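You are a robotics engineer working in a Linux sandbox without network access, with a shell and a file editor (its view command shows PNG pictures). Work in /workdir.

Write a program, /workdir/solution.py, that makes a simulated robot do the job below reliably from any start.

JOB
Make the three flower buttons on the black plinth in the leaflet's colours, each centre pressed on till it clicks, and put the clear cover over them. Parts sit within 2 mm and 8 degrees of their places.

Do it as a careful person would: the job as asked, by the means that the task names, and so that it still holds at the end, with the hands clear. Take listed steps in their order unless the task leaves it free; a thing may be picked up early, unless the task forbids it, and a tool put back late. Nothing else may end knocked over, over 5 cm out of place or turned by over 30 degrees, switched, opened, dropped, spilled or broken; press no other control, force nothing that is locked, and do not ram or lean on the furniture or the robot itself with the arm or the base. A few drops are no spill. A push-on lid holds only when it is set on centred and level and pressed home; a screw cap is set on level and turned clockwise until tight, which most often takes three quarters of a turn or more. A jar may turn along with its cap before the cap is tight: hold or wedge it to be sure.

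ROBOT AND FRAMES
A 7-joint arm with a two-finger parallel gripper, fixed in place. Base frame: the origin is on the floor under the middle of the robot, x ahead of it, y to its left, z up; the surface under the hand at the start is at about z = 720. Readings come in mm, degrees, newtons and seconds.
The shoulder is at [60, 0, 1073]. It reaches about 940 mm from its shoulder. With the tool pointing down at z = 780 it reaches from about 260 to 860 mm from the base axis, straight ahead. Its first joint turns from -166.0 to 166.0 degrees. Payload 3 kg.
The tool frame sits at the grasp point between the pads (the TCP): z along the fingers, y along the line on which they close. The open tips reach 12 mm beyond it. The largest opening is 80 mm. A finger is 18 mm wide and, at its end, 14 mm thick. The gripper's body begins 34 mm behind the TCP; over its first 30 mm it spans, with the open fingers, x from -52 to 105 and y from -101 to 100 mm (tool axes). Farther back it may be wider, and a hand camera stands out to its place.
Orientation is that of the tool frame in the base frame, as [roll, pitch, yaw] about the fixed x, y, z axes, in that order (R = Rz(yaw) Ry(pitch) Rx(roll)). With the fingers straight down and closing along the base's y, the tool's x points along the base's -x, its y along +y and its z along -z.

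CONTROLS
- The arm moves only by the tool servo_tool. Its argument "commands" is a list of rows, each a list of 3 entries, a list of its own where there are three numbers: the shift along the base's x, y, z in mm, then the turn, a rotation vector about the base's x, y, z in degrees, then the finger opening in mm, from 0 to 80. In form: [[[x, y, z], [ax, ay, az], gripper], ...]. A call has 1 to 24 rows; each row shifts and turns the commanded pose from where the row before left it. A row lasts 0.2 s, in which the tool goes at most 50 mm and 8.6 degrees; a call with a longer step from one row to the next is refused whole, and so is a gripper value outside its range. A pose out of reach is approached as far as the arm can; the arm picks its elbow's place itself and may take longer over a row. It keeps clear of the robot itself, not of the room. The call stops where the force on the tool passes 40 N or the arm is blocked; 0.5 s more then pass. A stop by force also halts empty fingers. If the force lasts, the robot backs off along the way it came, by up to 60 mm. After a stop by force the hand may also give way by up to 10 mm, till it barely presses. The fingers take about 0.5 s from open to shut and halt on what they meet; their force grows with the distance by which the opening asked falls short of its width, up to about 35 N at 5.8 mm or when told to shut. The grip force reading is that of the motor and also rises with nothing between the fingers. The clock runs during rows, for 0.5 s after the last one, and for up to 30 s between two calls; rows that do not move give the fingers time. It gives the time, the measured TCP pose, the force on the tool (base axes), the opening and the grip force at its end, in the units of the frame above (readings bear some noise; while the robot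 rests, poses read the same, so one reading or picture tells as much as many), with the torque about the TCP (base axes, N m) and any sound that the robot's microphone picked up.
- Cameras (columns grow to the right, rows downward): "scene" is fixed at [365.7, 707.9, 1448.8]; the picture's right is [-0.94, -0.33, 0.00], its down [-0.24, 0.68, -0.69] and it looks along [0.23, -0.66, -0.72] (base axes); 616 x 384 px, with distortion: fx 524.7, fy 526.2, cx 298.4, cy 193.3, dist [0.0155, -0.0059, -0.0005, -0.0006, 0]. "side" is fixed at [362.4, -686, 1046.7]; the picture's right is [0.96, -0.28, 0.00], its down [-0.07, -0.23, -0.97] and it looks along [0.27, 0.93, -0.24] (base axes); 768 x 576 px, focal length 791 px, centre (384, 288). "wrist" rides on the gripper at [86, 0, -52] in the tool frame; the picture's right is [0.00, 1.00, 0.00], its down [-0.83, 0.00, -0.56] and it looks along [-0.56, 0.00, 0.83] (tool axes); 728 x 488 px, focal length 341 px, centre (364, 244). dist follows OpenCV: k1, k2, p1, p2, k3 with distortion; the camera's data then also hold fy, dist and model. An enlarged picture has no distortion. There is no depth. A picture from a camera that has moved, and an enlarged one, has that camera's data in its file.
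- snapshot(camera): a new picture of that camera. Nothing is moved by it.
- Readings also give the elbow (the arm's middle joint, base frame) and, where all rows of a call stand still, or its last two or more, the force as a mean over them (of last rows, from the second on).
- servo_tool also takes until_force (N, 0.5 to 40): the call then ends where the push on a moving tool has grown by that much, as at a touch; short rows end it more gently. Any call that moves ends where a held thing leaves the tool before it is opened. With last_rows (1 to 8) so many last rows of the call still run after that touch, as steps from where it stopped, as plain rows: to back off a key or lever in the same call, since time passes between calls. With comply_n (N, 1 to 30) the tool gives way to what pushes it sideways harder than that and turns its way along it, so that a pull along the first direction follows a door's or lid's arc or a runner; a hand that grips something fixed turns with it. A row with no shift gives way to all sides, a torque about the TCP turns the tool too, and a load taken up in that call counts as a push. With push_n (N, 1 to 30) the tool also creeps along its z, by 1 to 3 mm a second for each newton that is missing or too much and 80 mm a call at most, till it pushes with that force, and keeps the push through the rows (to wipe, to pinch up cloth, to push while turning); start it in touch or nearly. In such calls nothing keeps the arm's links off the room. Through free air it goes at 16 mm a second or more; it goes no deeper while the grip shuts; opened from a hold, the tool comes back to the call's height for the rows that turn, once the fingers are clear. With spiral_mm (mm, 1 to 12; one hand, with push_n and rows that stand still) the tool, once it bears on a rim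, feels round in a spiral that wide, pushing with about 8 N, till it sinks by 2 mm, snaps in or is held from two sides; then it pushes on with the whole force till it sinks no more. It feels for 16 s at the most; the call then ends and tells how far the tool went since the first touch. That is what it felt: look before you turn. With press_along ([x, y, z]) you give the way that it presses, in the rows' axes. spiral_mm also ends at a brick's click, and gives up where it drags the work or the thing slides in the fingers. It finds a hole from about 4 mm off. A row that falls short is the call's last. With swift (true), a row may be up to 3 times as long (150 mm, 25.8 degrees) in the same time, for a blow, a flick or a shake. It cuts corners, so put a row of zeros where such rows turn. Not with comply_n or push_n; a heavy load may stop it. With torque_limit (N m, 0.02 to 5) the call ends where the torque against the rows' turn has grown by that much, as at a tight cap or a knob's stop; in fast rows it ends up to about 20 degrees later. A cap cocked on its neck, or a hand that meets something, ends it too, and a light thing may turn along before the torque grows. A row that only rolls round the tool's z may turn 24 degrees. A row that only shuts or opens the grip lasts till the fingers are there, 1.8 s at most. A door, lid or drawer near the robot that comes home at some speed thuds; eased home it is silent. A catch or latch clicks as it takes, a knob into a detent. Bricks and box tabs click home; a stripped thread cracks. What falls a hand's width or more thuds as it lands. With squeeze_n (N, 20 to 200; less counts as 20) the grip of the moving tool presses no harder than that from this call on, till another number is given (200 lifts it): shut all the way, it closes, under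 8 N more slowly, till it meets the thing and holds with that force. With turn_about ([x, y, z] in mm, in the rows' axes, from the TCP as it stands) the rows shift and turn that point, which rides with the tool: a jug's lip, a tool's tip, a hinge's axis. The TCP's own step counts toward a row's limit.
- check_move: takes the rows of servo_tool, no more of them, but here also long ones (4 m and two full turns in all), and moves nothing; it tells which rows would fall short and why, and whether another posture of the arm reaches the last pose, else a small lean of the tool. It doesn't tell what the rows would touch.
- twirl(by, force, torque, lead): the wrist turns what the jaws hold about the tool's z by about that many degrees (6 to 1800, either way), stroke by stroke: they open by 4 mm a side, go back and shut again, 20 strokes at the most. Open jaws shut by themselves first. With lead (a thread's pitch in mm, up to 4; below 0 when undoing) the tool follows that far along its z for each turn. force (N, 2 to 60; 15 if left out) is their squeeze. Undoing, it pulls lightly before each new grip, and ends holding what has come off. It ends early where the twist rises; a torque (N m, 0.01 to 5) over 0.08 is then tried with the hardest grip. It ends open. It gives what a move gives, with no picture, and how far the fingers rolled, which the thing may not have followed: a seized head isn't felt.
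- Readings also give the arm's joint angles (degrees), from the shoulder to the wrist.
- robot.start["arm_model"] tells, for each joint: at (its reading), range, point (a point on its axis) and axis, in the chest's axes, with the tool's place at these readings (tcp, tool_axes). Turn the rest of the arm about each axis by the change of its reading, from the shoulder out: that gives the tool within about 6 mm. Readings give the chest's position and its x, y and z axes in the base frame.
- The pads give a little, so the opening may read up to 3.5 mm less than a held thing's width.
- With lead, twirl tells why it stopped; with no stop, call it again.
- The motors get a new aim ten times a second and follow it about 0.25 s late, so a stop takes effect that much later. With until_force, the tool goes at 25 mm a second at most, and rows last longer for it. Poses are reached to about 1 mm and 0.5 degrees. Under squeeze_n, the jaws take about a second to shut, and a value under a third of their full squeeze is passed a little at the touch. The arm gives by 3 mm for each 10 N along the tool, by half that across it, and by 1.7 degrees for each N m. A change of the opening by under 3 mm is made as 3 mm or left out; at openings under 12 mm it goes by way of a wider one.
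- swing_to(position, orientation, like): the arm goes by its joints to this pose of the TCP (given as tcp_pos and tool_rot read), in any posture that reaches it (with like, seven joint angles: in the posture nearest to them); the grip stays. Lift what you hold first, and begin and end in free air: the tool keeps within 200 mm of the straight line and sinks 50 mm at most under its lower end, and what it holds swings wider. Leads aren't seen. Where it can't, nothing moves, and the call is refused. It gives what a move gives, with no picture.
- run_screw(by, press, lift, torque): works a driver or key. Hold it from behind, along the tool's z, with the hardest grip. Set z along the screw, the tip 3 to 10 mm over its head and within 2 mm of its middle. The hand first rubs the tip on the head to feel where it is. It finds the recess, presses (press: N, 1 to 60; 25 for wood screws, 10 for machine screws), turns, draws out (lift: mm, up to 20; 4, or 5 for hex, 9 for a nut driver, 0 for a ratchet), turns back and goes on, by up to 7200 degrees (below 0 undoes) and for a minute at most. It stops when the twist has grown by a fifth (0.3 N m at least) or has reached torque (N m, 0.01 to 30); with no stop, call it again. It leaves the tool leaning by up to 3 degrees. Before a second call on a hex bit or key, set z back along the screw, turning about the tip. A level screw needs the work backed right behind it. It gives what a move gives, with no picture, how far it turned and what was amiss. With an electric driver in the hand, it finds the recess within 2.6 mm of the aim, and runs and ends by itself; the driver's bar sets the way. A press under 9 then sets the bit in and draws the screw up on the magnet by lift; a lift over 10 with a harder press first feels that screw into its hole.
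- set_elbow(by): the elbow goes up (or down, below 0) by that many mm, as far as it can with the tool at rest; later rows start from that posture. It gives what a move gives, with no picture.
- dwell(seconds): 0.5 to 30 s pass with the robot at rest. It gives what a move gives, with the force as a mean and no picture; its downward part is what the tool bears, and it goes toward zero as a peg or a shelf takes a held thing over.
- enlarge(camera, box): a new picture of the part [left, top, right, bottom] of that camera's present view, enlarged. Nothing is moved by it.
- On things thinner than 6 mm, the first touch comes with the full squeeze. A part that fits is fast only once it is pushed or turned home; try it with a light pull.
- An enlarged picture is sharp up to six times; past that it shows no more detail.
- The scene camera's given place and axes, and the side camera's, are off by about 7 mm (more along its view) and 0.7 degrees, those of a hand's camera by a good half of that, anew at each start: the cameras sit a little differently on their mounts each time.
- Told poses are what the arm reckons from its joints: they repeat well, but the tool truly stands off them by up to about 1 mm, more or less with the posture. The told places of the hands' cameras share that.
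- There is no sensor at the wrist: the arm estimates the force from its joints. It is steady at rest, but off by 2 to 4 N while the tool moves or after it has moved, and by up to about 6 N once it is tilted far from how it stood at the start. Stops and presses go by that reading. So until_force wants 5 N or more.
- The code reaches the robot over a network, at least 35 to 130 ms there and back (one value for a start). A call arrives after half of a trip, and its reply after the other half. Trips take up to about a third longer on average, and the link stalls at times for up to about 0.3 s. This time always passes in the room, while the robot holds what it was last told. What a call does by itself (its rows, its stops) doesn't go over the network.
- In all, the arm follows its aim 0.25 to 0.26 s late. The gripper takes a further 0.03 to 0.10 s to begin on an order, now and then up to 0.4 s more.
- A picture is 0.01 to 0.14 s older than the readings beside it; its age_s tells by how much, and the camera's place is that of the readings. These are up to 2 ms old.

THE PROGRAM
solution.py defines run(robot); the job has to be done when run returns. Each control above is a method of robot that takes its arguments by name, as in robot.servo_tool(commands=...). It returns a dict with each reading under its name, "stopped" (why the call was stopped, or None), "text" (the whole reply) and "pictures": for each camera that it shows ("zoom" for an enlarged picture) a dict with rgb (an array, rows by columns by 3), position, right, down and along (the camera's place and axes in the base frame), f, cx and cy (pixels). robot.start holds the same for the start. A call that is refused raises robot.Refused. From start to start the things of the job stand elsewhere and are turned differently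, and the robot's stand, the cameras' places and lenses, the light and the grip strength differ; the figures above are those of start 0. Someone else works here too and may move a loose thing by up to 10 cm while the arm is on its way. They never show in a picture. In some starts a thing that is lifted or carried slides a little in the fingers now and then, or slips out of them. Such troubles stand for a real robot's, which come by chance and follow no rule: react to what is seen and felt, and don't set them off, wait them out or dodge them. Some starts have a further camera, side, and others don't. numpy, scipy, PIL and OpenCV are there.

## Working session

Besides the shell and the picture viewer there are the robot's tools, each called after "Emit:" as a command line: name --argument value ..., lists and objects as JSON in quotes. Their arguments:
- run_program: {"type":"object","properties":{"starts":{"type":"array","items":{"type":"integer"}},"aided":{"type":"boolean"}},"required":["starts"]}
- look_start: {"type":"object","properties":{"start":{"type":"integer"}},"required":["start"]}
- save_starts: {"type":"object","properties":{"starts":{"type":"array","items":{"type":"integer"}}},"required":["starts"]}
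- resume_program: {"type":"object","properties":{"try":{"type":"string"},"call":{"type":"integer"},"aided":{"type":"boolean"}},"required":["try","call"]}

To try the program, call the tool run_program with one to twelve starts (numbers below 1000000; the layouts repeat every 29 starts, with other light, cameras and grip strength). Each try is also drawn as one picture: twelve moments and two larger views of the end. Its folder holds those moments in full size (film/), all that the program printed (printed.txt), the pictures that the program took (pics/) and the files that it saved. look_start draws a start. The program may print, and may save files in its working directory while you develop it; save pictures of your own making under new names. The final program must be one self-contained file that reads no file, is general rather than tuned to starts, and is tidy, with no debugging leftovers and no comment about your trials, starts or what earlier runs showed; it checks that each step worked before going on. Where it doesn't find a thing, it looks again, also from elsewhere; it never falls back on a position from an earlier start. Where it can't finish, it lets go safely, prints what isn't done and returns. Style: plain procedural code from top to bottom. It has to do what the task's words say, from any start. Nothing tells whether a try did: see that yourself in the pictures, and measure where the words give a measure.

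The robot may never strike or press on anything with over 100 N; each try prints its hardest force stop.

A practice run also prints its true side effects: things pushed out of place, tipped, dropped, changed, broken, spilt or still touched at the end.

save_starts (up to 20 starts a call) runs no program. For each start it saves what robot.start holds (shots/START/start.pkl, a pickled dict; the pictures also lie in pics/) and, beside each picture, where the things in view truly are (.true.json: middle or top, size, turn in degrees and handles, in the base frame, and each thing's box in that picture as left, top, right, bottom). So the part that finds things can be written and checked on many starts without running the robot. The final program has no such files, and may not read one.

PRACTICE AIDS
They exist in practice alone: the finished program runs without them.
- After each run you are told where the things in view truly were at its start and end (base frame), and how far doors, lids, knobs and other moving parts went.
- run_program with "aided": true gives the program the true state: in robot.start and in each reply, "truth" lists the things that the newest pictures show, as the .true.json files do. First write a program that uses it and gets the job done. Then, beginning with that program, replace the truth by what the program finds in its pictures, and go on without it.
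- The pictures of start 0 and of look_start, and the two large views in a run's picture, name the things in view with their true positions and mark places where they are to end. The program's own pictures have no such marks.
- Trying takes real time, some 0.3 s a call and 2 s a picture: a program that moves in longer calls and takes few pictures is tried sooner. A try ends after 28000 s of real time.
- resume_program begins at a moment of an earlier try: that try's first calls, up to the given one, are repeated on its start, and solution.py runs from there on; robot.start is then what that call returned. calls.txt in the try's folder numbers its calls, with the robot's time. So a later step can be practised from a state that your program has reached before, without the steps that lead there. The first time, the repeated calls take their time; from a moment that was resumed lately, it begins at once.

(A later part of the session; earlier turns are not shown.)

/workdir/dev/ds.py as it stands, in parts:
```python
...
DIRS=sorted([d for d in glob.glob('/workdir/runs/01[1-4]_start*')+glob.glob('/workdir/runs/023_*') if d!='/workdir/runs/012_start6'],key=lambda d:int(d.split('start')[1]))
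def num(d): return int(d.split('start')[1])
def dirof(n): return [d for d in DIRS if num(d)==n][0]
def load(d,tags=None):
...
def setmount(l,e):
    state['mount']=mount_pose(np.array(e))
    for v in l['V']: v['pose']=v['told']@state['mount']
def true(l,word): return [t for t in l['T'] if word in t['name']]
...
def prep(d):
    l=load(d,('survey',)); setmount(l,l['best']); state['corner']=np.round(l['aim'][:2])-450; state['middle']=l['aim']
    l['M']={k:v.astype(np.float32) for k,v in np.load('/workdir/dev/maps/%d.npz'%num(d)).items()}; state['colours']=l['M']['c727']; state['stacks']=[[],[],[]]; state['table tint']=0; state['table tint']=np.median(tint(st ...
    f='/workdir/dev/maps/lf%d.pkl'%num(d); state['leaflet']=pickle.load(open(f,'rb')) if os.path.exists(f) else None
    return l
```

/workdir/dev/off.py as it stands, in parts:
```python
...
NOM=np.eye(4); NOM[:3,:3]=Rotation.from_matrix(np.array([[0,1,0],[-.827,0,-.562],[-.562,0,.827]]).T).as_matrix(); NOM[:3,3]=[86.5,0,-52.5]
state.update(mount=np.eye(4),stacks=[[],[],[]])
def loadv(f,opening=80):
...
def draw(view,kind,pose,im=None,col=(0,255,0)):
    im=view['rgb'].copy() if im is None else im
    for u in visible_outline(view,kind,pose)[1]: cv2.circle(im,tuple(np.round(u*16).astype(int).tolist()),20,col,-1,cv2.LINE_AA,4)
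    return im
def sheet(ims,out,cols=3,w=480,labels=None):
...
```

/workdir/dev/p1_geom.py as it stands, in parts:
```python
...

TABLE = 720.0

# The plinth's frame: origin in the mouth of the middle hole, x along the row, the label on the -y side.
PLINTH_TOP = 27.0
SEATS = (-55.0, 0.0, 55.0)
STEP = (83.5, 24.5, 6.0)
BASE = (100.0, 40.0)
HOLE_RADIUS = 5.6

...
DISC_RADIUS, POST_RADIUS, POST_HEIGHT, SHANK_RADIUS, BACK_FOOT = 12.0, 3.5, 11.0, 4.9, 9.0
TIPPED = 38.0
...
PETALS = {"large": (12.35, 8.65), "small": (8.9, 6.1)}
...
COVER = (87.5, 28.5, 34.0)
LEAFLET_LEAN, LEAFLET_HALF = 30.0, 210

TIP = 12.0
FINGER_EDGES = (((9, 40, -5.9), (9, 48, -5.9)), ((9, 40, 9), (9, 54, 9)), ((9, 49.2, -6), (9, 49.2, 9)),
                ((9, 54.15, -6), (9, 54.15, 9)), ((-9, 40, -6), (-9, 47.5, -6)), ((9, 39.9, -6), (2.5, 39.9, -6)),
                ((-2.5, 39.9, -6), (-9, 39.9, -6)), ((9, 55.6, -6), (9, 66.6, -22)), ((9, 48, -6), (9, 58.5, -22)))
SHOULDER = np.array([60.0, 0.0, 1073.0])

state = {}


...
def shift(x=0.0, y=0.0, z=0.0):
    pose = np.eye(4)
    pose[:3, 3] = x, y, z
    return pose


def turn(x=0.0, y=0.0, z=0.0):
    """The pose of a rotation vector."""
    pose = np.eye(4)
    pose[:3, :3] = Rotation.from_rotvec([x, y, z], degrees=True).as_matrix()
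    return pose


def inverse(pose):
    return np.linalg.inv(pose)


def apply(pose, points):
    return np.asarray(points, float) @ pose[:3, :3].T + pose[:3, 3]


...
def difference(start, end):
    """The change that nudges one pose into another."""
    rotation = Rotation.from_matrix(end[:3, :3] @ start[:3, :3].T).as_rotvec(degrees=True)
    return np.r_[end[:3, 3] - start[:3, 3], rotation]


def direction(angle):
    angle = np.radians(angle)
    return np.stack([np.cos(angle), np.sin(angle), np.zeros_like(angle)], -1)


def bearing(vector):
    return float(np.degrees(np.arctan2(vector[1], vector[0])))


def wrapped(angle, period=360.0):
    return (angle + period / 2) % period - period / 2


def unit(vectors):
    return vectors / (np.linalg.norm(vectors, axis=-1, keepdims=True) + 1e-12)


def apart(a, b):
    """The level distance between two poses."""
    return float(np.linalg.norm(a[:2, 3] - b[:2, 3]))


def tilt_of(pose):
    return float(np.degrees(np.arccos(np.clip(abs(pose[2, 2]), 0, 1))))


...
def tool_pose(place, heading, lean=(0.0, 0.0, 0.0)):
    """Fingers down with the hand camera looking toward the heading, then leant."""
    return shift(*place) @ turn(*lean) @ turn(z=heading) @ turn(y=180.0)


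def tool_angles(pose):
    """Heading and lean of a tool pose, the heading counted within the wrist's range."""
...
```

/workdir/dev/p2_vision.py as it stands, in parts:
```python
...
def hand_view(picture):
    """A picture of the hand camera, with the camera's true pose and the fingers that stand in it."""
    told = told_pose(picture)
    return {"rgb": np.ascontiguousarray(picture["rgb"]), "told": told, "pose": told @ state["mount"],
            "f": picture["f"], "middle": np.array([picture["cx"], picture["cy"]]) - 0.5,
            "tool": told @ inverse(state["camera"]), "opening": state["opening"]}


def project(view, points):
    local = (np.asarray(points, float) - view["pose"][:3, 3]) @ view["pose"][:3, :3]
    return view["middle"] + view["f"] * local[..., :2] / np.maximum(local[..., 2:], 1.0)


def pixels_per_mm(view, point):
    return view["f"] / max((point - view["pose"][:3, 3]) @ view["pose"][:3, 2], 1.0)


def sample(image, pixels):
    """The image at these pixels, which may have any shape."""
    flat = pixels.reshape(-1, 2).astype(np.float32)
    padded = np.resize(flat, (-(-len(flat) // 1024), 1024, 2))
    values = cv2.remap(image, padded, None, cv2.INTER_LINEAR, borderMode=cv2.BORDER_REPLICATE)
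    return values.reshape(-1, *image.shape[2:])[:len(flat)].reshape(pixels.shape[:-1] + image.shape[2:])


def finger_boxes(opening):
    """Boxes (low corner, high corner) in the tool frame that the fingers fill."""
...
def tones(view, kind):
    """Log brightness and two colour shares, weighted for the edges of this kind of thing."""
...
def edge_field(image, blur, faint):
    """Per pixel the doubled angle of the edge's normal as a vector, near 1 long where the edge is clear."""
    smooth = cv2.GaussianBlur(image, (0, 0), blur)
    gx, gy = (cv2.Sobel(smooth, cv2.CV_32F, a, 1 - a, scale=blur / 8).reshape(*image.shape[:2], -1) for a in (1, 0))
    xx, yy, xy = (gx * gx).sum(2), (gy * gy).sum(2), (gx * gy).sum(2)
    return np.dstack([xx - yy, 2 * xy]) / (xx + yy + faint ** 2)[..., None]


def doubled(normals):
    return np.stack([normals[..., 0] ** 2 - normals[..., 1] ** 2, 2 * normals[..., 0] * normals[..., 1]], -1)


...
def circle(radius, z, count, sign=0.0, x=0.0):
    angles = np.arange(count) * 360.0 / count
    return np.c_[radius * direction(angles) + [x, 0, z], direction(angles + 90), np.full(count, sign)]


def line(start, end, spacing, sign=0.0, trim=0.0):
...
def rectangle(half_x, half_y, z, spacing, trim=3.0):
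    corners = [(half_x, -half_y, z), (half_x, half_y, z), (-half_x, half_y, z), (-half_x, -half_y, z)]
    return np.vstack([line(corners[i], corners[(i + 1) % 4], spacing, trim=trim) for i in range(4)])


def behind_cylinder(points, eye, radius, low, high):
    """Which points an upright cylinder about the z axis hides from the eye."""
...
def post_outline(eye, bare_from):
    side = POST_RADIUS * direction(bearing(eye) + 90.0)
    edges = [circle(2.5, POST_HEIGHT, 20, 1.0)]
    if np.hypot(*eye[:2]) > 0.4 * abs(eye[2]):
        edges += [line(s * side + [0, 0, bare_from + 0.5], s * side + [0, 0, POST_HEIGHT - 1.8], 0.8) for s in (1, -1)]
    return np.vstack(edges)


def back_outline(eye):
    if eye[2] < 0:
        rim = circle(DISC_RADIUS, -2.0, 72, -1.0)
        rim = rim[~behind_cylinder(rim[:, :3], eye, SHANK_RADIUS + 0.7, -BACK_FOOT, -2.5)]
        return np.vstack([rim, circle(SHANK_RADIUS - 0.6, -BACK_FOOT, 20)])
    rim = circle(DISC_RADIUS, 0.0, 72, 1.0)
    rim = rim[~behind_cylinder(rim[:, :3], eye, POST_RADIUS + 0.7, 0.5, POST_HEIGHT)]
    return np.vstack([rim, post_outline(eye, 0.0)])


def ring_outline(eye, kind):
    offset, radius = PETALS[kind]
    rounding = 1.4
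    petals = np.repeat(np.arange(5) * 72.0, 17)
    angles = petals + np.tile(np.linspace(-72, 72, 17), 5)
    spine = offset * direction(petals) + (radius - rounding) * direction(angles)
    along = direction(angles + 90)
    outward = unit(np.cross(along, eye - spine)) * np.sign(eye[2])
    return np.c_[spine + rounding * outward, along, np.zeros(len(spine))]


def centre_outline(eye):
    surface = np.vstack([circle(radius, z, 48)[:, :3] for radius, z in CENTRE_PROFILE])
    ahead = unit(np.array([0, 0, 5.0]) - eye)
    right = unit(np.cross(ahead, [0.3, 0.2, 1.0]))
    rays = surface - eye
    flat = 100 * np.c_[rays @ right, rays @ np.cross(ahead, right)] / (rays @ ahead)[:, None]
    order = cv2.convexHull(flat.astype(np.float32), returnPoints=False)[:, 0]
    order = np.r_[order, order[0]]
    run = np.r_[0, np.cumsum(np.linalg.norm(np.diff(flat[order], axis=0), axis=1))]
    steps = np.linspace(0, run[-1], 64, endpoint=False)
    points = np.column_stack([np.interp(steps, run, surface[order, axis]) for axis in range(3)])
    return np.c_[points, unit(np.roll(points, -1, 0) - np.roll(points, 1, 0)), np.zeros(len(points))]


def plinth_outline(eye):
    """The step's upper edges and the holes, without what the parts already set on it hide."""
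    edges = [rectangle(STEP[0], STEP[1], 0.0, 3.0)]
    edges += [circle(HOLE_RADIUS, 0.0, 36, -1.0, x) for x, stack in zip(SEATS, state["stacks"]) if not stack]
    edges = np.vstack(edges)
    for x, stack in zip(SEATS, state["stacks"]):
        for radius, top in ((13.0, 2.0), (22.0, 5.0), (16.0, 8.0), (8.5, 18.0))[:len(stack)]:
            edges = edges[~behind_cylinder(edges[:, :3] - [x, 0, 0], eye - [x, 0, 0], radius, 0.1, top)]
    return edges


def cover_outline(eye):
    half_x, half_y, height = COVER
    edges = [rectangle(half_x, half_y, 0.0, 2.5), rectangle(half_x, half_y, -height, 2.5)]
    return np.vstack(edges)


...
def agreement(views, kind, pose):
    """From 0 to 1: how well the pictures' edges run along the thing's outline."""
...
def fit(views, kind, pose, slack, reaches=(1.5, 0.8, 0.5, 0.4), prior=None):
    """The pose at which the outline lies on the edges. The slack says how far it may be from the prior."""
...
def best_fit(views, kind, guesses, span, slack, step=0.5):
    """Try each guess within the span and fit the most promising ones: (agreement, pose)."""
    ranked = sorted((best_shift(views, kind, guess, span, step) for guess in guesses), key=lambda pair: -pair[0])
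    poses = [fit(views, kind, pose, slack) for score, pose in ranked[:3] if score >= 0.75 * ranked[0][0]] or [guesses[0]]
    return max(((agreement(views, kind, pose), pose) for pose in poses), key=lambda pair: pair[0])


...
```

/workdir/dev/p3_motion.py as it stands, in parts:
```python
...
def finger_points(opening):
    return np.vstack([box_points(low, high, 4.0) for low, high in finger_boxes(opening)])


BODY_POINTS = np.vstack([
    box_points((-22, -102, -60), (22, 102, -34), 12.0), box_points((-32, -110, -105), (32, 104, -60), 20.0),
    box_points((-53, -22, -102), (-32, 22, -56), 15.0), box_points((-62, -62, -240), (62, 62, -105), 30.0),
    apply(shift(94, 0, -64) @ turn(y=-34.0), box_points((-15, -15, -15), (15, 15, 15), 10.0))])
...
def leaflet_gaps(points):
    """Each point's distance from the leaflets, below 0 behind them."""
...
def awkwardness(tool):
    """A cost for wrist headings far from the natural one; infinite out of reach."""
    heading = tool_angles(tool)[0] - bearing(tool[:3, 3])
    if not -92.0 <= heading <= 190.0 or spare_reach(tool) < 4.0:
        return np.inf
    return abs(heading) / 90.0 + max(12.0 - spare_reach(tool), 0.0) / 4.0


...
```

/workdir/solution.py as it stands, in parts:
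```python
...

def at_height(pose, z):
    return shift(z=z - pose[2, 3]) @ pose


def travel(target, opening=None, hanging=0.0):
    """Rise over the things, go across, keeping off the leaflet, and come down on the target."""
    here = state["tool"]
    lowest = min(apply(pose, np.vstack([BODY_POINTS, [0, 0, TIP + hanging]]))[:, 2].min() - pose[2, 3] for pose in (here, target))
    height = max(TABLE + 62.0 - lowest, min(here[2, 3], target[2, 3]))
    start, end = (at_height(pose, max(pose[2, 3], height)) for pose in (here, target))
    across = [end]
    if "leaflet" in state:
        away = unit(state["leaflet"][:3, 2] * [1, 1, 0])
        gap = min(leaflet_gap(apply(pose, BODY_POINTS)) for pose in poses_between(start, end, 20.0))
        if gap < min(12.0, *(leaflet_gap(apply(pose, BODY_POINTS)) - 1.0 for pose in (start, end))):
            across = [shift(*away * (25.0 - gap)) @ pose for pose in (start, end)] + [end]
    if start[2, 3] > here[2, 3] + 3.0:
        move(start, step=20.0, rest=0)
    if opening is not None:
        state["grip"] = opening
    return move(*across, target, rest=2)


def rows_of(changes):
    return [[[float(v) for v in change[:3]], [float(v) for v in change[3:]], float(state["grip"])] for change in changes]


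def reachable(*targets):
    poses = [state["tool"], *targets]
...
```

View /workdir/start0/pics/000_scene.png

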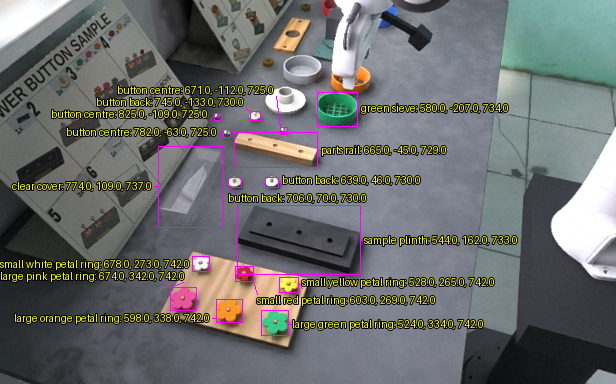

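```bash
cd /workdir/dev && cat > c1.py <<'E'
exec(open('/workdir/dev/ds.py').read())
for d in DIRS:
    l=prep(d); t=true(l,'cover')[0]; P=shift(*t['centre'][:2],754)@turn(z=t['yaw'])
    s='%3d r%.0f rel%4.0f |'%(num(d),np.hypot(*t['centre'][:2]),wrapped(t['yaw']-bearing(P[:3,3]),180))
    for roll in (0,5,10,15,20):
        best=-99
        for h in (0,180):
          for sg in (1,-1):
            for pitch in (0,-10,10):
              T=P@turn(z=h)@shift(-12,0,3-28.5*np.sin(np.radians(roll)))@turn(x=sg*roll)@turn(y=pitch)@turn(y=180.)
              if not np.isfinite(awkwardness(T)): continue
              g=leaflet_gaps(apply(T,np.vstack([BODY_POINTS,finger_points(72)]))).min(); best=max(best,g)
        s+=' %4.0f'%best
    r=true(l,'rail')[0]; R=inverse(shift(*r['centre'])@turn(z=r['yaw'])); hs=np.array(r['size'][:2])/2
    ds=[(np.linalg.norm(np.maximum(abs(apply(R,[q['centre']])[0,:2])-hs,0)),q['name'][7:]) for q in l['T'] if q['name'].startswith('button')]
    s+=' | rail '+' '.join('%s%.0f'%(n[0],x) for x,n in sorted(ds)[:2])
    print(s,end='\n' if num(d)%2 else '   ')
print(r)
E
python3 c1.py
```

```text
  0 r782 rel  86 |  -10   -3    3   10   16 | rail c32 c49     1 r783 rel -88 |    7   13   20   27   31 | rail b24 b54
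  2 r601 rel  73 |  218  224  231  238  244 | rail b16 c39     3 r810 rel  79 |    7   13   19   26   32 | rail b39 c49
  4 r820 rel  87 |    1    7   13   19   25 | rail b24 b25     5 r818 rel  86 |   -5    1    8   15   20 | rail c26 c30
  6 r799 rel -70 |    7   14   20   27   32 | rail b26 c27     7 r758 rel  77 |   38   44   50   57   63 | rail c26 c35
  8 r849 rel  62 |   40   46   53   60   64 | rail c36 c68     9 r795 rel  78 |    2    8   14   21   27 | rail b28 c34
 10 r776 rel -88 |   24   31   37   44   49 | rail b19 c40    11 r771 rel  86 |    1    7   14   21   26 | rail b13 c49
 12 r773 rel  75 |   13   20   26   33   38 | rail c36 b50    13 r859 rel -79 |   24   30   36   43   47 | rail c36 b44
 14 r859 rel  83 |  -99  -13   -6    1    6 | rail b30 b40    15 r541 rel -74 |  251  257  264  271  275 | rail c31 b31
 16 r803 rel  66 |   37   44   50   57   61 | rail b23 c41    17 r781 rel  72 |   29   35   42   49   54 | rail b25 c26
 18 r870 rel  88 |  -99   20   26   33   38 | rail c38 b51    19 r798 rel  73 |  -14   -8   -1    6   11 | rail b37 c47
 20 r769 rel  89 |   14   19   25   32   38 | rail b23 b51    21 r771 rel  80 |   -3    3   10   17   22 | rail b33 b64
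 22 r802 rel  84 |   23   29   36   43   48 | rail b34 b49    23 r780 rel -90 |   -0    6   12   19   25 | rail b13 b29
 24 r873 rel  65 |  -99   17   23   30   35 | rail b38 c75    25 r796 rel -89 |   -7   -0    6   13   18 | rail b31 b56
 26 r880 rel  71 |  -99   23   30   36   41 | rail b27 c33    27 r761 rel  79 |    5   12   18   25   30 | rail b42 b48
 28 r780 rel  76 |    3    9   15   22   27 | rail b23 b39   325 r799 rel -70 |    8   14   20   27   32 | rail b26 c27
{'name': 'parts rail', 'centre': [395.0, 665.0, 729.0], 'size': [170.0, 36.0, 18.0], 'yaw': 90.0, 'tilt': 0, 'foot_top_z': [720.0, 738.0]}
```

```bash
cd /workdir/dev && cp -r /workdir/dev /workdir/dev_old2 2>/dev/null; rm -rf /workdir/dev_old2/maps; python3 - <<'E'
import re
def sub(f,a,b,n=1):
    s=open(f).read(); assert a in s,(f,a); open(f,'w').write(s.replace(a,b,n))
# ---- p1
sub('p1_geom.py','TABLE = 720.0\n','''TABLE = 720.0

# The leaflet's steps in their order: kind of part, colour and seat.
STEPS = ([("back", None, seat) for seat in range(3)]
         + [("large", colour, seat) for seat, colour in enumerate(("orange", "pink", "green"))]
         + [("small", colour, seat) for seat, colour in enumerate(("white", "yellow", "red"))]
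         + [("centre", None, seat) for seat in range(3)] + [("cover", None, 1)])
''')
sub('p1_geom.py','LEAFLET_LEAN, LEAFLET_HALF = 30.0, 210\n','''LEAFLET_LEAN, LEAFLET_HALF = 30.0, 210

# The height of each part's origin over the plinth's when it is seated.
SEATED = {"back": 2.0, "large": 3.5, "small": 6.5, "centre": 8.0, "cover": 28.0}

# Per kind its solids: half length and half width (no width where it is round), bottom and top.
SOLIDS = {"back": [(DISC_RADIUS, 0, -BACK_FOOT, 0), (POST_RADIUS, 0, 0, POST_HEIGHT)], "centre": [(7.5, 0, 0, 10)],
          "large": [(21, 0, -1.5, 1.5)], "small": [(15, 0, -1.5, 1.5)], "cover": [(COVER[0], COVER[1], -COVER[2], 0)],
          "plinth": [(BASE[0], BASE[1], -PLINTH_TOP, -STEP[2]), (STEP[0], STEP[1], -STEP[2], 0)]}
''')
s=open('p1_geom.py').read().rstrip('\n')
s+='''


def at_height(pose, z):
    return shift(z=z - pose[2, 3]) @ pose


def box_points(low, high, spacing):
    """Points on the faces of a box."""
    axes = [np.linspace(a, b, int(np.ceil((b - a) / spacing)) + 1) for a, b in zip(low, high)]
    points = np.stack(np.meshgrid(*axes), -1).reshape(-1, 3)
    return points[(np.isclose(points, low) | np.isclose(points, high)).any(1)]


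def corners_of(kind):
    return np.vstack([box_points((-x, -(y or x), bottom), (x, y or x, top), 1000.0) for x, y, bottom, top in SOLIDS[kind]])


def on_plinth(kind, seat):
    """A part's proper pose in the plinth's frame."""
    return shift(SEATS[seat], 0.0, SEATED[kind]) @ turn(z=36.0 if kind == "small" else 0.0)


def built():
    """Kind and seat of the parts that are in their places."""
    return [(kind, seat) for kind, _, seat in STEPS[:state["done"]]]

'''
open('p1_geom.py','w').write(s)
# ---- p2
s=open('p2_vision.py').read()
a=s.index('def back_outline'); b=s.index('def ring_outline')
s=s[:a]+'''def back_outline(eye):
    upper, lower = circle(DISC_RADIUS, 0.0, 72), circle(DISC_RADIUS, -2.0, 72)
    facing = unit(upper[:, :3]) @ unit(eye)
    upper[facing < 0.15, 6] = 1.0
    upper = upper[~behind_cylinder(upper[:, :3], eye, POST_RADIUS + 0.7, 0.5, POST_HEIGHT)]
    return np.vstack([upper, lower[facing > 0.35], post_outline(eye, 0.0)])


'''+s[b:]
a=s.index('def plinth_outline'); b=s.index('def cover_outline')
s=s[:a]+'''def plinth_outline(eye):
    """The step's upper edges where no part hides them and, on each seat, the hole or the widest part."""
    step, seats = rectangle(STEP[0], STEP[1], 0.0, 3.0), []
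    for seat, x in enumerate(SEATS):
        if ("large", seat) in built():
            seats.append(ring_outline(eye - [x, 0, SEATED["large"]], "large") + [x, 0, SEATED["large"], 0, 0, 0, 0])
            step = step[~behind_cylinder(step[:, :3] - [x, 0, 0], eye - [x, 0, 0], 21.0, 2.0, 10.0)]
        elif ("back", seat) in built():
            seats.append(back_outline(eye - [x, 0, SEATED["back"]]) + [x, 0, SEATED["back"], 0, 0, 0, 0])
        else:
            seats.append(circle(HOLE_RADIUS, 0.0, 36, -1.0, x))
    return np.vstack([step, *seats])


'''+s[b:]
s=s.replace('''"tool": told @ inverse(state["camera"]), "opening": state["opening"]}


''','''"tool": told @ inverse(state["camera"]), "opening": state["opening"], "load": state["load"]}


def from_tool(view):
    """The same view with the tool frame in place of the base frame."""
    return {**view, "pose": inverse(view["tool"]) @ view["pose"], "tool": np.eye(4)}


''')
open('p2_vision.py','w').write(s)
E
cat > p3_motion.py <<'E'
# ---------------------------------------------------------------- what the hand must keep clear of

BODY_POINTS = np.vstack([
    box_points((-22, -102, -60), (22, 102, -34), 12.0), box_points((-32, -110, -105), (32, 104, -60), 20.0),
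    box_points((-53, -22, -102), (-32, 22, -56), 15.0), box_points((-62, -62, -240), (62, 62, -105), 30.0),
    apply(shift(94, 0, -64) @ turn(y=-34.0), box_points((-15, -15, -15), (15, 15, 15), 10.0))])
NO_LOAD = np.zeros((0, 3))


def finger_points(opening):
    return np.vstack([box_points(low, high, 4.0) for low, high in finger_boxes(opening)])


def distance_to(points, kind, pose):
    """The least distance of the points from a thing, below 0 inside it."""
    local = apply(inverse(pose), points)
    least = np.inf
    for half_x, half_y, bottom, top in SOLIDS[kind]:
        level = abs(local[:, :2]) - [half_x, half_y] if half_y else np.hypot(*local[:, :2].T)[:, None] - half_x
        beyond = np.c_[level, abs(local[:, 2] - (top + bottom) / 2) - (top - bottom) / 2]
        least = (np.linalg.norm(np.maximum(beyond, 0), axis=1) + np.minimum(beyond.max(1), 0)).min(initial=least)
    return least


def leaflet_gaps(points):
    """Each point's distance from the leaflets, below 0 behind them."""
    leaflet = state["leaflet"]
    if leaflet is None:
        return np.full(len(points), 1000.0)
    local = apply(inverse(leaflet["pose"]), points)
    beside = np.interp(local[:, 0], leaflet["sideways"], leaflet["bare"])
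    return np.where(beside > 3.0, np.hypot(np.maximum(local[:, 2], 0.0), beside - 3.0), local[:, 2])


def leaflet_gap(tool):
    """The distance of the hand and its load from the leaflets."""
    return leaflet_gaps(apply(tool, np.vstack([BODY_POINTS, finger_boxes(80.0).reshape(-1, 3), state["load"]]))).min()


def obstacles():
    """Kind and pose of all that is known to stand on the table."""
    seated = [(kind, state["plinth"] @ on_plinth(kind, seat)) for kind, seat in built()]
    return [("plinth", state["plinth"])] + seated + [(thing["kind"], thing["pose"]) for thing in state["things"]]


def clearance(tool, opening, work):
    """The hand's least distance from its surroundings. The fingers may meet what lies at the work's pose."""
    body, fingers = apply(tool, BODY_POINTS), apply(tool, finger_points(opening))
    least = min(leaflet_gaps(np.vstack([body, fingers])).min() - 2.0, body[:, 2].min() - TABLE - 3.0)
    body = body[body[:, 2] < TABLE + 80.0]
    for kind, pose in obstacles():
        under = distance_to(at_height(work, pose[2, 3] - 7.0)[None, :3, 3], kind, pose) < 0 if kind == "plinth" else apart(pose, work) < 6.0
        least = min(least, distance_to(body if under else np.vstack([body, fingers]), kind, pose))
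    return least


def spare_reach(tool):
    """By how much the arm could stretch farther in this pose."""
    flange = tool[:3, 3] - 207.0 * tool[:3, 2] - SHOULDER
    along = flange @ tool[:3, 2]
    return 719.0 - np.hypot(along, np.sqrt(flange @ flange - along ** 2) - 88.0)


def awkwardness(tool):
    """A cost for wrist headings far from the natural one; infinite out of reach."""
    heading = tool_angles(tool)[0] - bearing(tool[:3, 3])
    if not -92.0 <= heading <= 190.0 or spare_reach(tool) < 4.0:
        return np.inf
    return abs(heading) / 90.0 + max(12.0 - spare_reach(tool), 0.0) / 4.0


# ---------------------------------------------------------------- moving

OVER_THE_SHOULDER = ((-380, 250, 1200, 10), (-380, -50, 1200, 30), (-60, -150, 1330, 30), (200, -150, 1330, 15), (450, 0, 1150, 0))
STILL = np.zeros(6)


def note(reply):
    """Keep the readings of a reply; True if the call was not stopped."""
    tool = shift(*reply["tcp_pos"])
    tool[:3, :3] = Rotation.from_euler("xyz", reply["tool_rot"], degrees=True).as_matrix()
    state.update(tool=tool, opening=reply["opening"], force=np.array(reply["ft_force"], float))
    state["clicks"] += sum(line.startswith("heard") and ("snap" in line or "click" in line) for line in reply["text"].splitlines())
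    return not reply.get("stopped")


def rows_of(changes):
    return [[[float(v) for v in change[:3]], [float(v) for v in change[3:]], float(state["grip"])] for change in changes]


def servo(changes, **options):
    """Send rows of (shift, turn); False if they were stopped."""
    rows = rows_of(changes)
    return all(note(state["robot"].servo_tool(commands=rows[first:first + 24], **options)) for first in range(0, len(rows), 24))


def poses_between(start, end, step):
    (heading, lean), (last_heading, last_lean) = tool_angles(start), tool_angles(end)
    way = end[:3, 3] - start[:3, 3]
    angle = np.hypot(last_heading - heading, np.linalg.norm(last_lean - lean))
    count = int(np.ceil(max(np.linalg.norm(way) / step, angle / 7.5, 1.0)))
    return [tool_pose(start[:3, 3] + t * way, heading + t * (last_heading - heading), lean + t * (last_lean - lean))
            for t in np.arange(1, count + 1) / count]


def move(*targets, step=35.0, rest=0, **options):
    """Go in straight lines through the targets; False if stopped on the way."""
    poses = [state["tool"]]
    for target in targets:
        poses += poses_between(poses[-1], target, step)
    return servo([difference(a, b) for a, b in zip(poses, poses[1:])] + [STILL] * rest, **options)


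def rise(height, step=15.0, rest=0):
    return move(shift(z=height) @ state["tool"], step=step, rest=rest)


def settle(target, within=0.3):
    """Land on a target in free air. The arm skips tiny steps, so each correction rides on a small bob."""
    bob = np.array([0, 0, 2.5, 0, 0, 0])
    for attempt in range(8):
        miss = difference(state["tool"], target)
        if np.hypot(*miss[:2]) < within + 0.03 * attempt and abs(miss[2]) < 1.0 and np.linalg.norm(miss[3:]) < 0.6:
            return
        if np.linalg.norm(miss[:3]) > 10.0 or np.linalg.norm(miss[3:]) > 5.0 or not servo([bob + miss, -bob]):
            return


def lower(target, step=2.0):
    """Go down to the target, stopping at a touch: how far above it the tool ends."""
    move(target, step=step, until_force=6.0)
    return state["tool"][2, 3] - target[2, 3]


def set_grip(opening):
    state["grip"] = float(np.clip(opening, 0.0, 80.0))
    return servo([STILL] * 3)


def travel(target, opening=None):
    """Rise over the things, go across, keeping off the leaflet, and come down on the target."""
    here, hand = state["tool"], np.vstack([BODY_POINTS, [0, 0, TIP], state["load"]])
    lowest = min(apply(pose, hand)[:, 2].min() - pose[2, 3] for pose in (here, target))
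    height = max(TABLE + 62.0 - lowest, min(here[2, 3], target[2, 3]))
    start, end = (at_height(pose, max(pose[2, 3], height)) for pose in (here, target))
    across, needed = [end], min(12.0, leaflet_gap(start) - 1.0, leaflet_gap(end) - 1.0)
    for back in (30.0, 60.0, 90.0, 120.0):
        way = [start] + across
        if min(leaflet_gap(pose) for a, b in zip(way, way[1:]) for pose in poses_between(a, b, 20.0)) >= needed:
            break
        across = [shift(*back * unit(state["leaflet"]["pose"][:3, 2] * [1, 1, 0])) @ pose for pose in (start, end)] + [end]
    if start[2, 3] > here[2, 3] + 3.0 and not move(start, step=20.0):
        return False
    if opening is not None and not len(state["load"]):
        state["grip"] = opening
    return move(*across, target, rest=2)


def reachable(*targets):
    poses = [state["tool"], *targets]
    reply = state["robot"].check_move(commands=rows_of([difference(a, b) for a, b in zip(poses, poses[1:])]))
    return "would fall short" not in reply


def swing(target):
    """Go to a pose in free air by the joints, into the arm's natural posture."""
    angles = Rotation.from_matrix(target[:3, :3]).as_euler("xyz", degrees=True)
    try:
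        note(state["robot"].swing_to(position=target[:3, 3].tolist(), orientation=angles.tolist(),
                                     like=[bearing(target[:3, 3]), 0, 0, 130, 0, 50, 0]))
    except state["robot"].Refused:
        move(target)


def unwind(target):
    """Reach the first pose. An arm that begins behind the robot's mast has to come over the shoulder."""
    if state["tool"][0, 3] < 0 and not reachable(at_height(target, state["tool"][2, 3])):
        way = [state["tool"]] + [tool_pose(place, heading) for *place, heading in OVER_THE_SHOULDER]
        for start, end in zip(way, way[1:]):
            servo([difference(start, end) / 12] * 12)
    swing(target)


def look(points, margin):
    """The views (one or none) that the hand camera gives of these points, enlarged."""
    lens = state["lens"]
    pixels = project({**lens, "pose": state["tool"] @ state["camera"] @ state["mount"]}, points)
    distance = np.linalg.norm(np.mean(points, 0) - apply(state["tool"], state["camera"][:3, 3]))
    size = np.array(lens["size"], float)
    low, high = pixels.min(0) - margin * lens["f"] / distance, pixels.max(0) + margin * lens["f"] / distance
    low, high = np.clip(low, 0, size), np.clip(high, 0, size)
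    if (high - low < 6).any():
        return []
    half = size / 2 * np.clip(((high - low) / size).max(), 1 / 6, 1.0)
    middle = np.clip((low + high) / 2, half, size - half)
    box = [int(round(v)) for v in (*(middle - half), *(middle + half))]
    return [hand_view(state["robot"].enlarge(camera="wrist", box=box)["pictures"]["zoom"])]


def look_at(kind, pose, margin=6.0):
    return look(apply(pose, corners_of(kind)), margin)


def viewpoint(point, height, ahead, turned=0.0):
    """A free pose in reach with the TCP that high over the point and up to that far beyond it."""
    heading = bearing(point) + np.clip(45.0 + wrapped(turned - 45.0), -80.0, 170.0)
    pose = tool_pose(point + [0, 0, height] + ahead * direction(heading), heading)
    for _ in range(40):
        if spare_reach(pose) > 15.0 and leaflet_gap(pose) > 20.0:
            break
        pose = shift(*-6.0 * direction(bearing(point))) @ pose
    return pose


E
cat > i1.py <<'E'
exec(open('/workdir/dev/ds.py').read())
state.update(done=0,load=NO_LOAD)
def guesses_for(kind, pose):
    x, y = pose[:2, 3]
    if kind in PETALS: return [shift(x, y, pose[2, 3]) @ turn(z=yaw) for yaw in range(0, 72, 6)]
    if kind == "cover": return [pose @ turn(z=yaw) for yaw in range(-3, 4)]
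    if kind == "centre": return [shift(x, y, TABLE)]
    tipped = [shift(x, y, TABLE + 9.0) @ turn(z=way) @ turn(y=TIPPED) for way in range(0, 360, 20)]
    return [shift(x, y, TABLE + BACK_FOOT)] + tipped
RESTING = (3.0, 3.0, 0.4, 0.3, 0.3, 10.0)
R={}; ims=[]; labs=[]
for d in DIRS:
    l=load(d,('inspect',)); setmount(l,l['best'])
    for v in l['V']:
        kind,p=v['tag'][1:3]
        if kind not in ('back','centre'): continue
        P=shift(*p); sc,Q=best_fit([v],kind,guesses_for(kind,P),8,RESTING)
        if tilt_of(Q)>10: Q=fit([v],kind,Q,(3,3,1,8,8,8)); sc=agreement([v],kind,Q)
        R.setdefault(kind,[]).append((sc,*(Q[:3,3]-p),tilt_of(Q),num(d)))
        ims.append((sc,draw(v,kind,Q),'%d %s %.2f'%(num(d),kind,sc)))
        other='back' if kind=='centre' else 'centre'
        R.setdefault('F'+other,[]).append((best_fit([v],other,guesses_for(other,P),8,RESTING)[0],0,0,0,0,num(d)))
for k,r in R.items():
    r=np.array(r); print(k,len(r),np.percentile(r[:,0],[0,5,25,50,75,95,100]),np.median(r[:,1:3],0),np.percentile(abs(r[:,1:3]),90,axis=0))
ims.sort(key=lambda i:i[0]); sel=ims[:14]+ims[60::30][:4]
sheet([i[1][64:424,184:544] for i in sel],'m.png',6,260,[i[2] for i in sel])
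E
sed -i 's/^state.update(mount=np.eye(4),stacks=\[\[\],\[\],\[\]\])/state.update(mount=np.eye(4),done=0,load=NO_LOAD)/' off.py; time python3 i1.py
```

```text
centre 90 [0.44 0.52 0.57 0.61 0.69 0.82 0.89] [-0.65  0.04] [3.24 1.28]
Fback 90 [0.19 0.22 0.26 0.28 0.31 0.34 0.38] [0. 0.] [0. 0.]
back 90 [0.86 0.88 0.91 0.93 0.96 0.98 0.98] [0.03 0.03] [0.95 0.73]
Fcentre 90 [0.18 0.22 0.29 0.33 0.4  0.45 0.58] [0. 0.] [0. 0.]
real	0m56.174s
user	0m56.030s
sys	0m1.448s
```

View /workdir/dev/m.png

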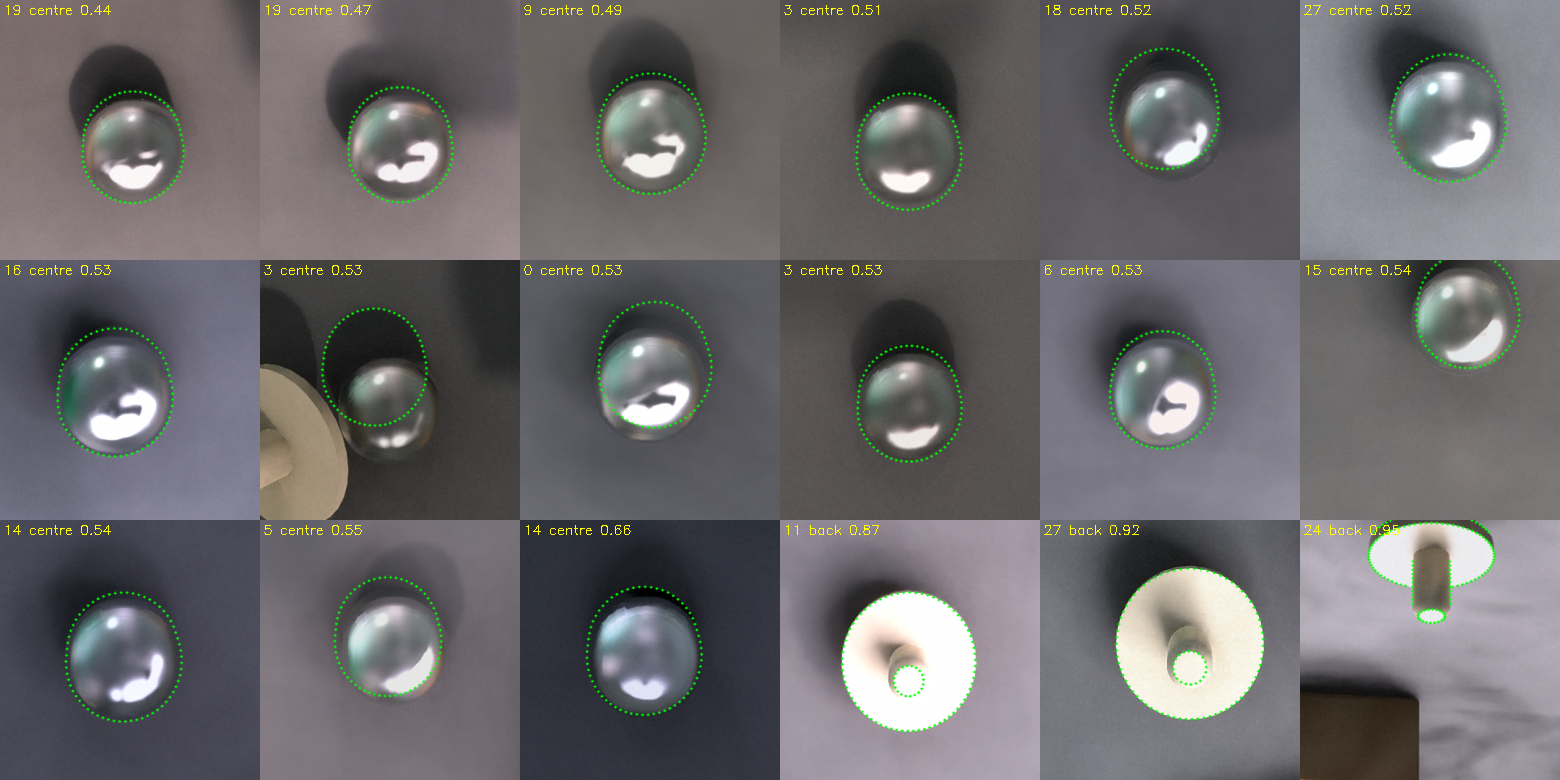

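```bash
cd /workdir/dev && cat > i2.py <<'E'
exec(open('/workdir/dev/ds.py').read())
ims=[];labs=[]
for n in (0,3,19,14,18,27):
    d=dirof(n); l=load(d,('inspect','side')); setmount(l,l['best'])
    vs=[v for v in l['V'] if v['tag'][1]=='centre'][:2]
    for v in vs:
        p=v['tag'][2]; c=project(v,p+[0,0,5]); s=pixels_per_mm(v,p); h=int(13*s)
        im=cv2.getRectSubPix(v['rgb'],(2*h,2*h),tuple(c.tolist())).astype(np.float32)
        g=np.log(im+10); m=np.median(g); im=np.clip(110+(g-m)*170,0,255).astype(np.uint8)
        ray=unit(v['pose'][:3,3]-p)
        ims.append(im); labs.append('%d %.0fdeg %.1fpx/mm'%(n,np.degrees(np.arccos(ray[2])),s))
sheet(ims,'m.png',4,390,labs)
E
python3 i2.py; ls ../runs | head -20
```

```text
003_start0
004_start0
005_start3
006_start3
007_start0
008_start0
009_start0
010_start14
010_start8
011_start14
011_start8
012_start0
012_start1
012_start2
012_start3
012_start4
012_start5
012_start6
012_start7
012_start9
```

View /workdir/dev/m.png

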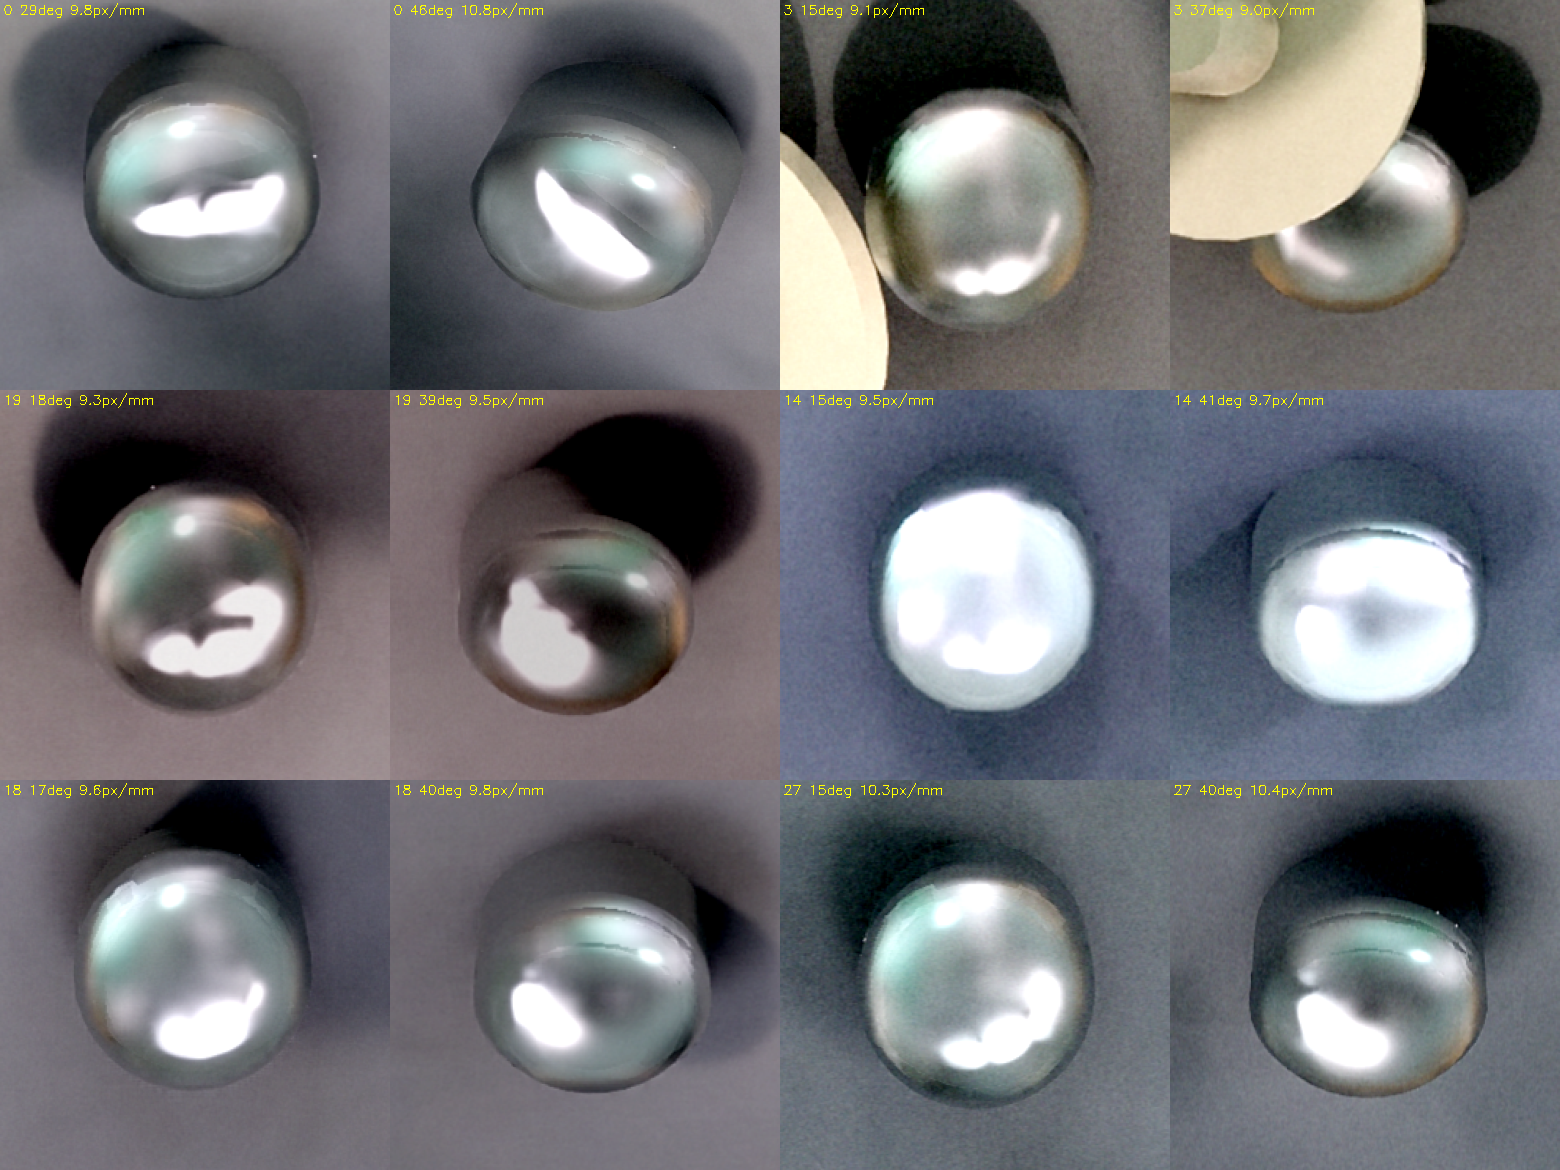

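```bash
cd /workdir/dev && cat > i3.py <<'E'
exec(open('/workdir/dev/ds.py').read())
RESTING = (3.0, 3.0, 0.4, 0.3, 0.3, 10.0)
D=[]
for d in DIRS:
    l=load(d,('inspect','side')); setmount(l,l['best'])
    vs=[v for v in l['V'] if v['tag'][1]=='centre']
    for a,b in zip(vs[::2],vs[1::2]):
        P=shift(*a['tag'][2]); sc,Q=best_fit([a,b],'centre',[P],10,RESTING)
        D.append((num(d),[{k:v[k] for k in ('rgb','pose','f','middle','tool','opening','told')} for v in (a,b)],P,Q,sc))
pickle.dump(D,open('maps/centres.pkl','wb'))
print(np.percentile([x[4] for x in D],[0,5,25,50,100]),np.percentile([apart(x[2],x[3]) for x in D],[50,75,90,95,100]))
rs=np.arange(5.5,8.3,.1); zs=np.arange(-1,11,.2); A=np.zeros((2,3,len(zs),len(rs))); N=0
for n,vs,P,Q,sc in D:
    if apart(P,Q)>2: continue
    N+=1
    for k,v in enumerate(vs):
        e=bearing(v['pose'][:3,3]-Q[:3,3]); F=edge_field(tones(v,'centre'),1.0,0.012)
        for s,angs in enumerate((np.arange(-45,46,3.),np.r_[70:111:3,250:291:3],np.arange(135,226,3.))):
            R,Z,An=np.meshgrid(rs,zs,angs+e); pts=R[...,None]*direction(An)+Z[...,None]*[0,0,1]+Q[:3,3]
            px=project(v,pts); al=unit(project(v,pts+.1*direction(An+90))-px); nr=np.stack([al[...,1],-al[...,0]],-1)
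            A[k,s]+=(sample(F,px)*doubled(nr)).sum(-1).mean(-1)
A/=N; print(N,A.max((2,3)))
im=np.hstack([np.pad(a[::-1],1) for a in A.reshape(6,len(zs),len(rs))])
cv2.imwrite('m.png',cv2.applyColorMap(cv2.resize(np.uint8(np.clip(im,0,1)*255),None,fx=7,fy=8,interpolation=0),cv2.COLORMAP_TURBO))
for k in (0,1):
  for s in range(3):
    i,j=np.unravel_index(A[k,s].argmax(),A[k,s].shape); print(k,s,zs[i],rs[j])
E
python3 i3.py
```

```text
[0.27 0.43 0.51 0.58 0.87] [0.99 1.45 2.13 2.25 4.27]
75 [[0.64 0.62 0.64]
 [0.61 0.61 0.69]]
0 0 6.799999999999998 6.899999999999995
0 1 7.799999999999997 6.699999999999996
0 2 7.999999999999998 6.799999999999995
1 0 5.399999999999999 5.5
1 1 8.599999999999998 6.599999999999996
1 2 8.599999999999998 6.1999999999999975
```

View /workdir/dev/m.png

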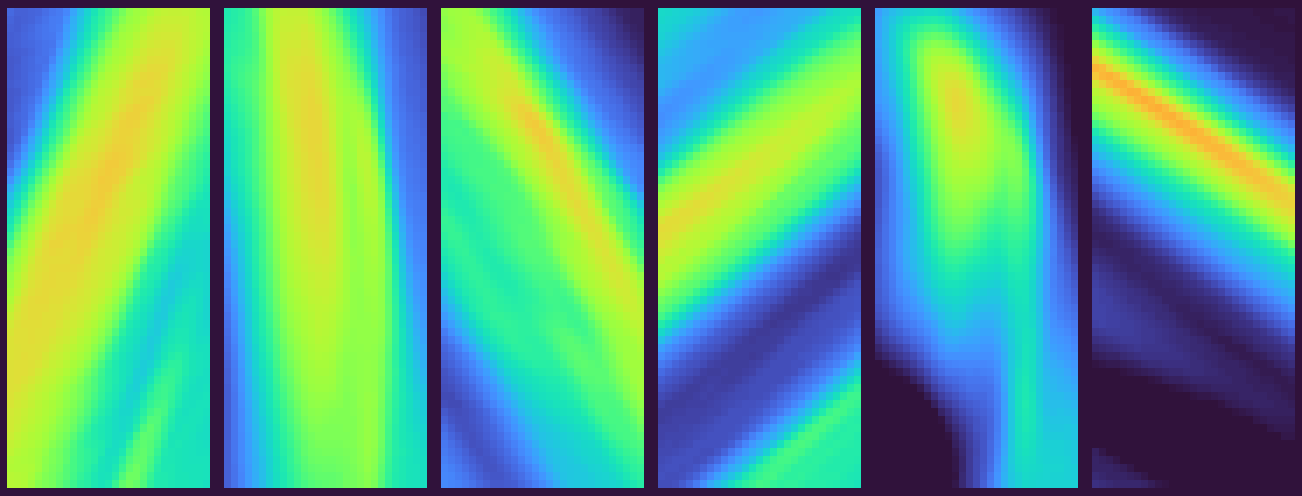

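```bash
cd /workdir/dev && python3 - <<'E'
s=open('p2_vision.py').read()
s=s.replace('''def centre_outline(eye):
''','''def centre_outline(eye):
    """The silhouette, and the shoulder where the bright dome meets the wall that mirrors the table."""
''')
s=s.replace('''    return np.c_[points, unit(np.roll(points, -1, 0) - np.roll(points, 1, 0)), np.zeros(len(points))]
''','''    shoulder = circle(6.85, 7.3, 60, 1.0)
    return np.vstack([np.c_[points, unit(np.roll(points, -1, 0) - np.roll(points, 1, 0)), np.zeros(len(points))],
                      shoulder[shoulder[:, :2] @ unit(eye[:2]) > -2.0]])
''')
open('p2_vision.py','w').write(s)
E
cat > i4.py <<'E'
exec(open('/workdir/dev/ds.py').read())
RESTING = (3.0, 3.0, 0.4, 0.3, 0.3, 10.0)
D=pickle.load(open('maps/centres.pkl','rb')); R=[]; ims=[]
for n,vs,P,Q,sc in D:
    f=[best_fit(v,'centre',[P],12,RESTING) for v in ([vs[0]],[vs[1]],vs)]
    R.append([x[0] for x in f]+[apart(x[1],f[2][1]) for x in f[:2]]+[apart(x[1],P) for x in f]+[n])
    for k in (0,1): ims.append((apart(f[k][1],f[2][1]),draw(vs[k],'centre',f[k][1]),'%d %.2f d%.1f'%(n,f[k][0],apart(f[k][1],f[2][1]))))
print(np.percentile(R,[0,5,50,90,95,100],axis=0))
ims.sort(key=lambda i:-i[0]); sheet([i[1][94:394,214:514] for i in ims[:12]],'m.png',6,250,[i[2] for i in ims])
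E
python3 i4.py
```

```text
[[  0.46  -0.     0.31   0.     0.06   0.02   0.14   0.12   0.  ]
 [  0.54   0.14   0.47   0.01   0.12   0.17   0.28   0.23   1.  ]
 [  0.68   0.63   0.63   0.43   0.44   0.98   1.     0.82  14.  ]
 [  0.79   0.79   0.74   1.28   1.24   1.72   2.48   1.4   26.4 ]
 [  0.86   0.82   0.77   1.78   7.64   2.16   7.97   1.65  28.  ]
 [  0.9    0.87   0.89   5.56  16.13   5.82  16.97   4.97 325.  ]]
```

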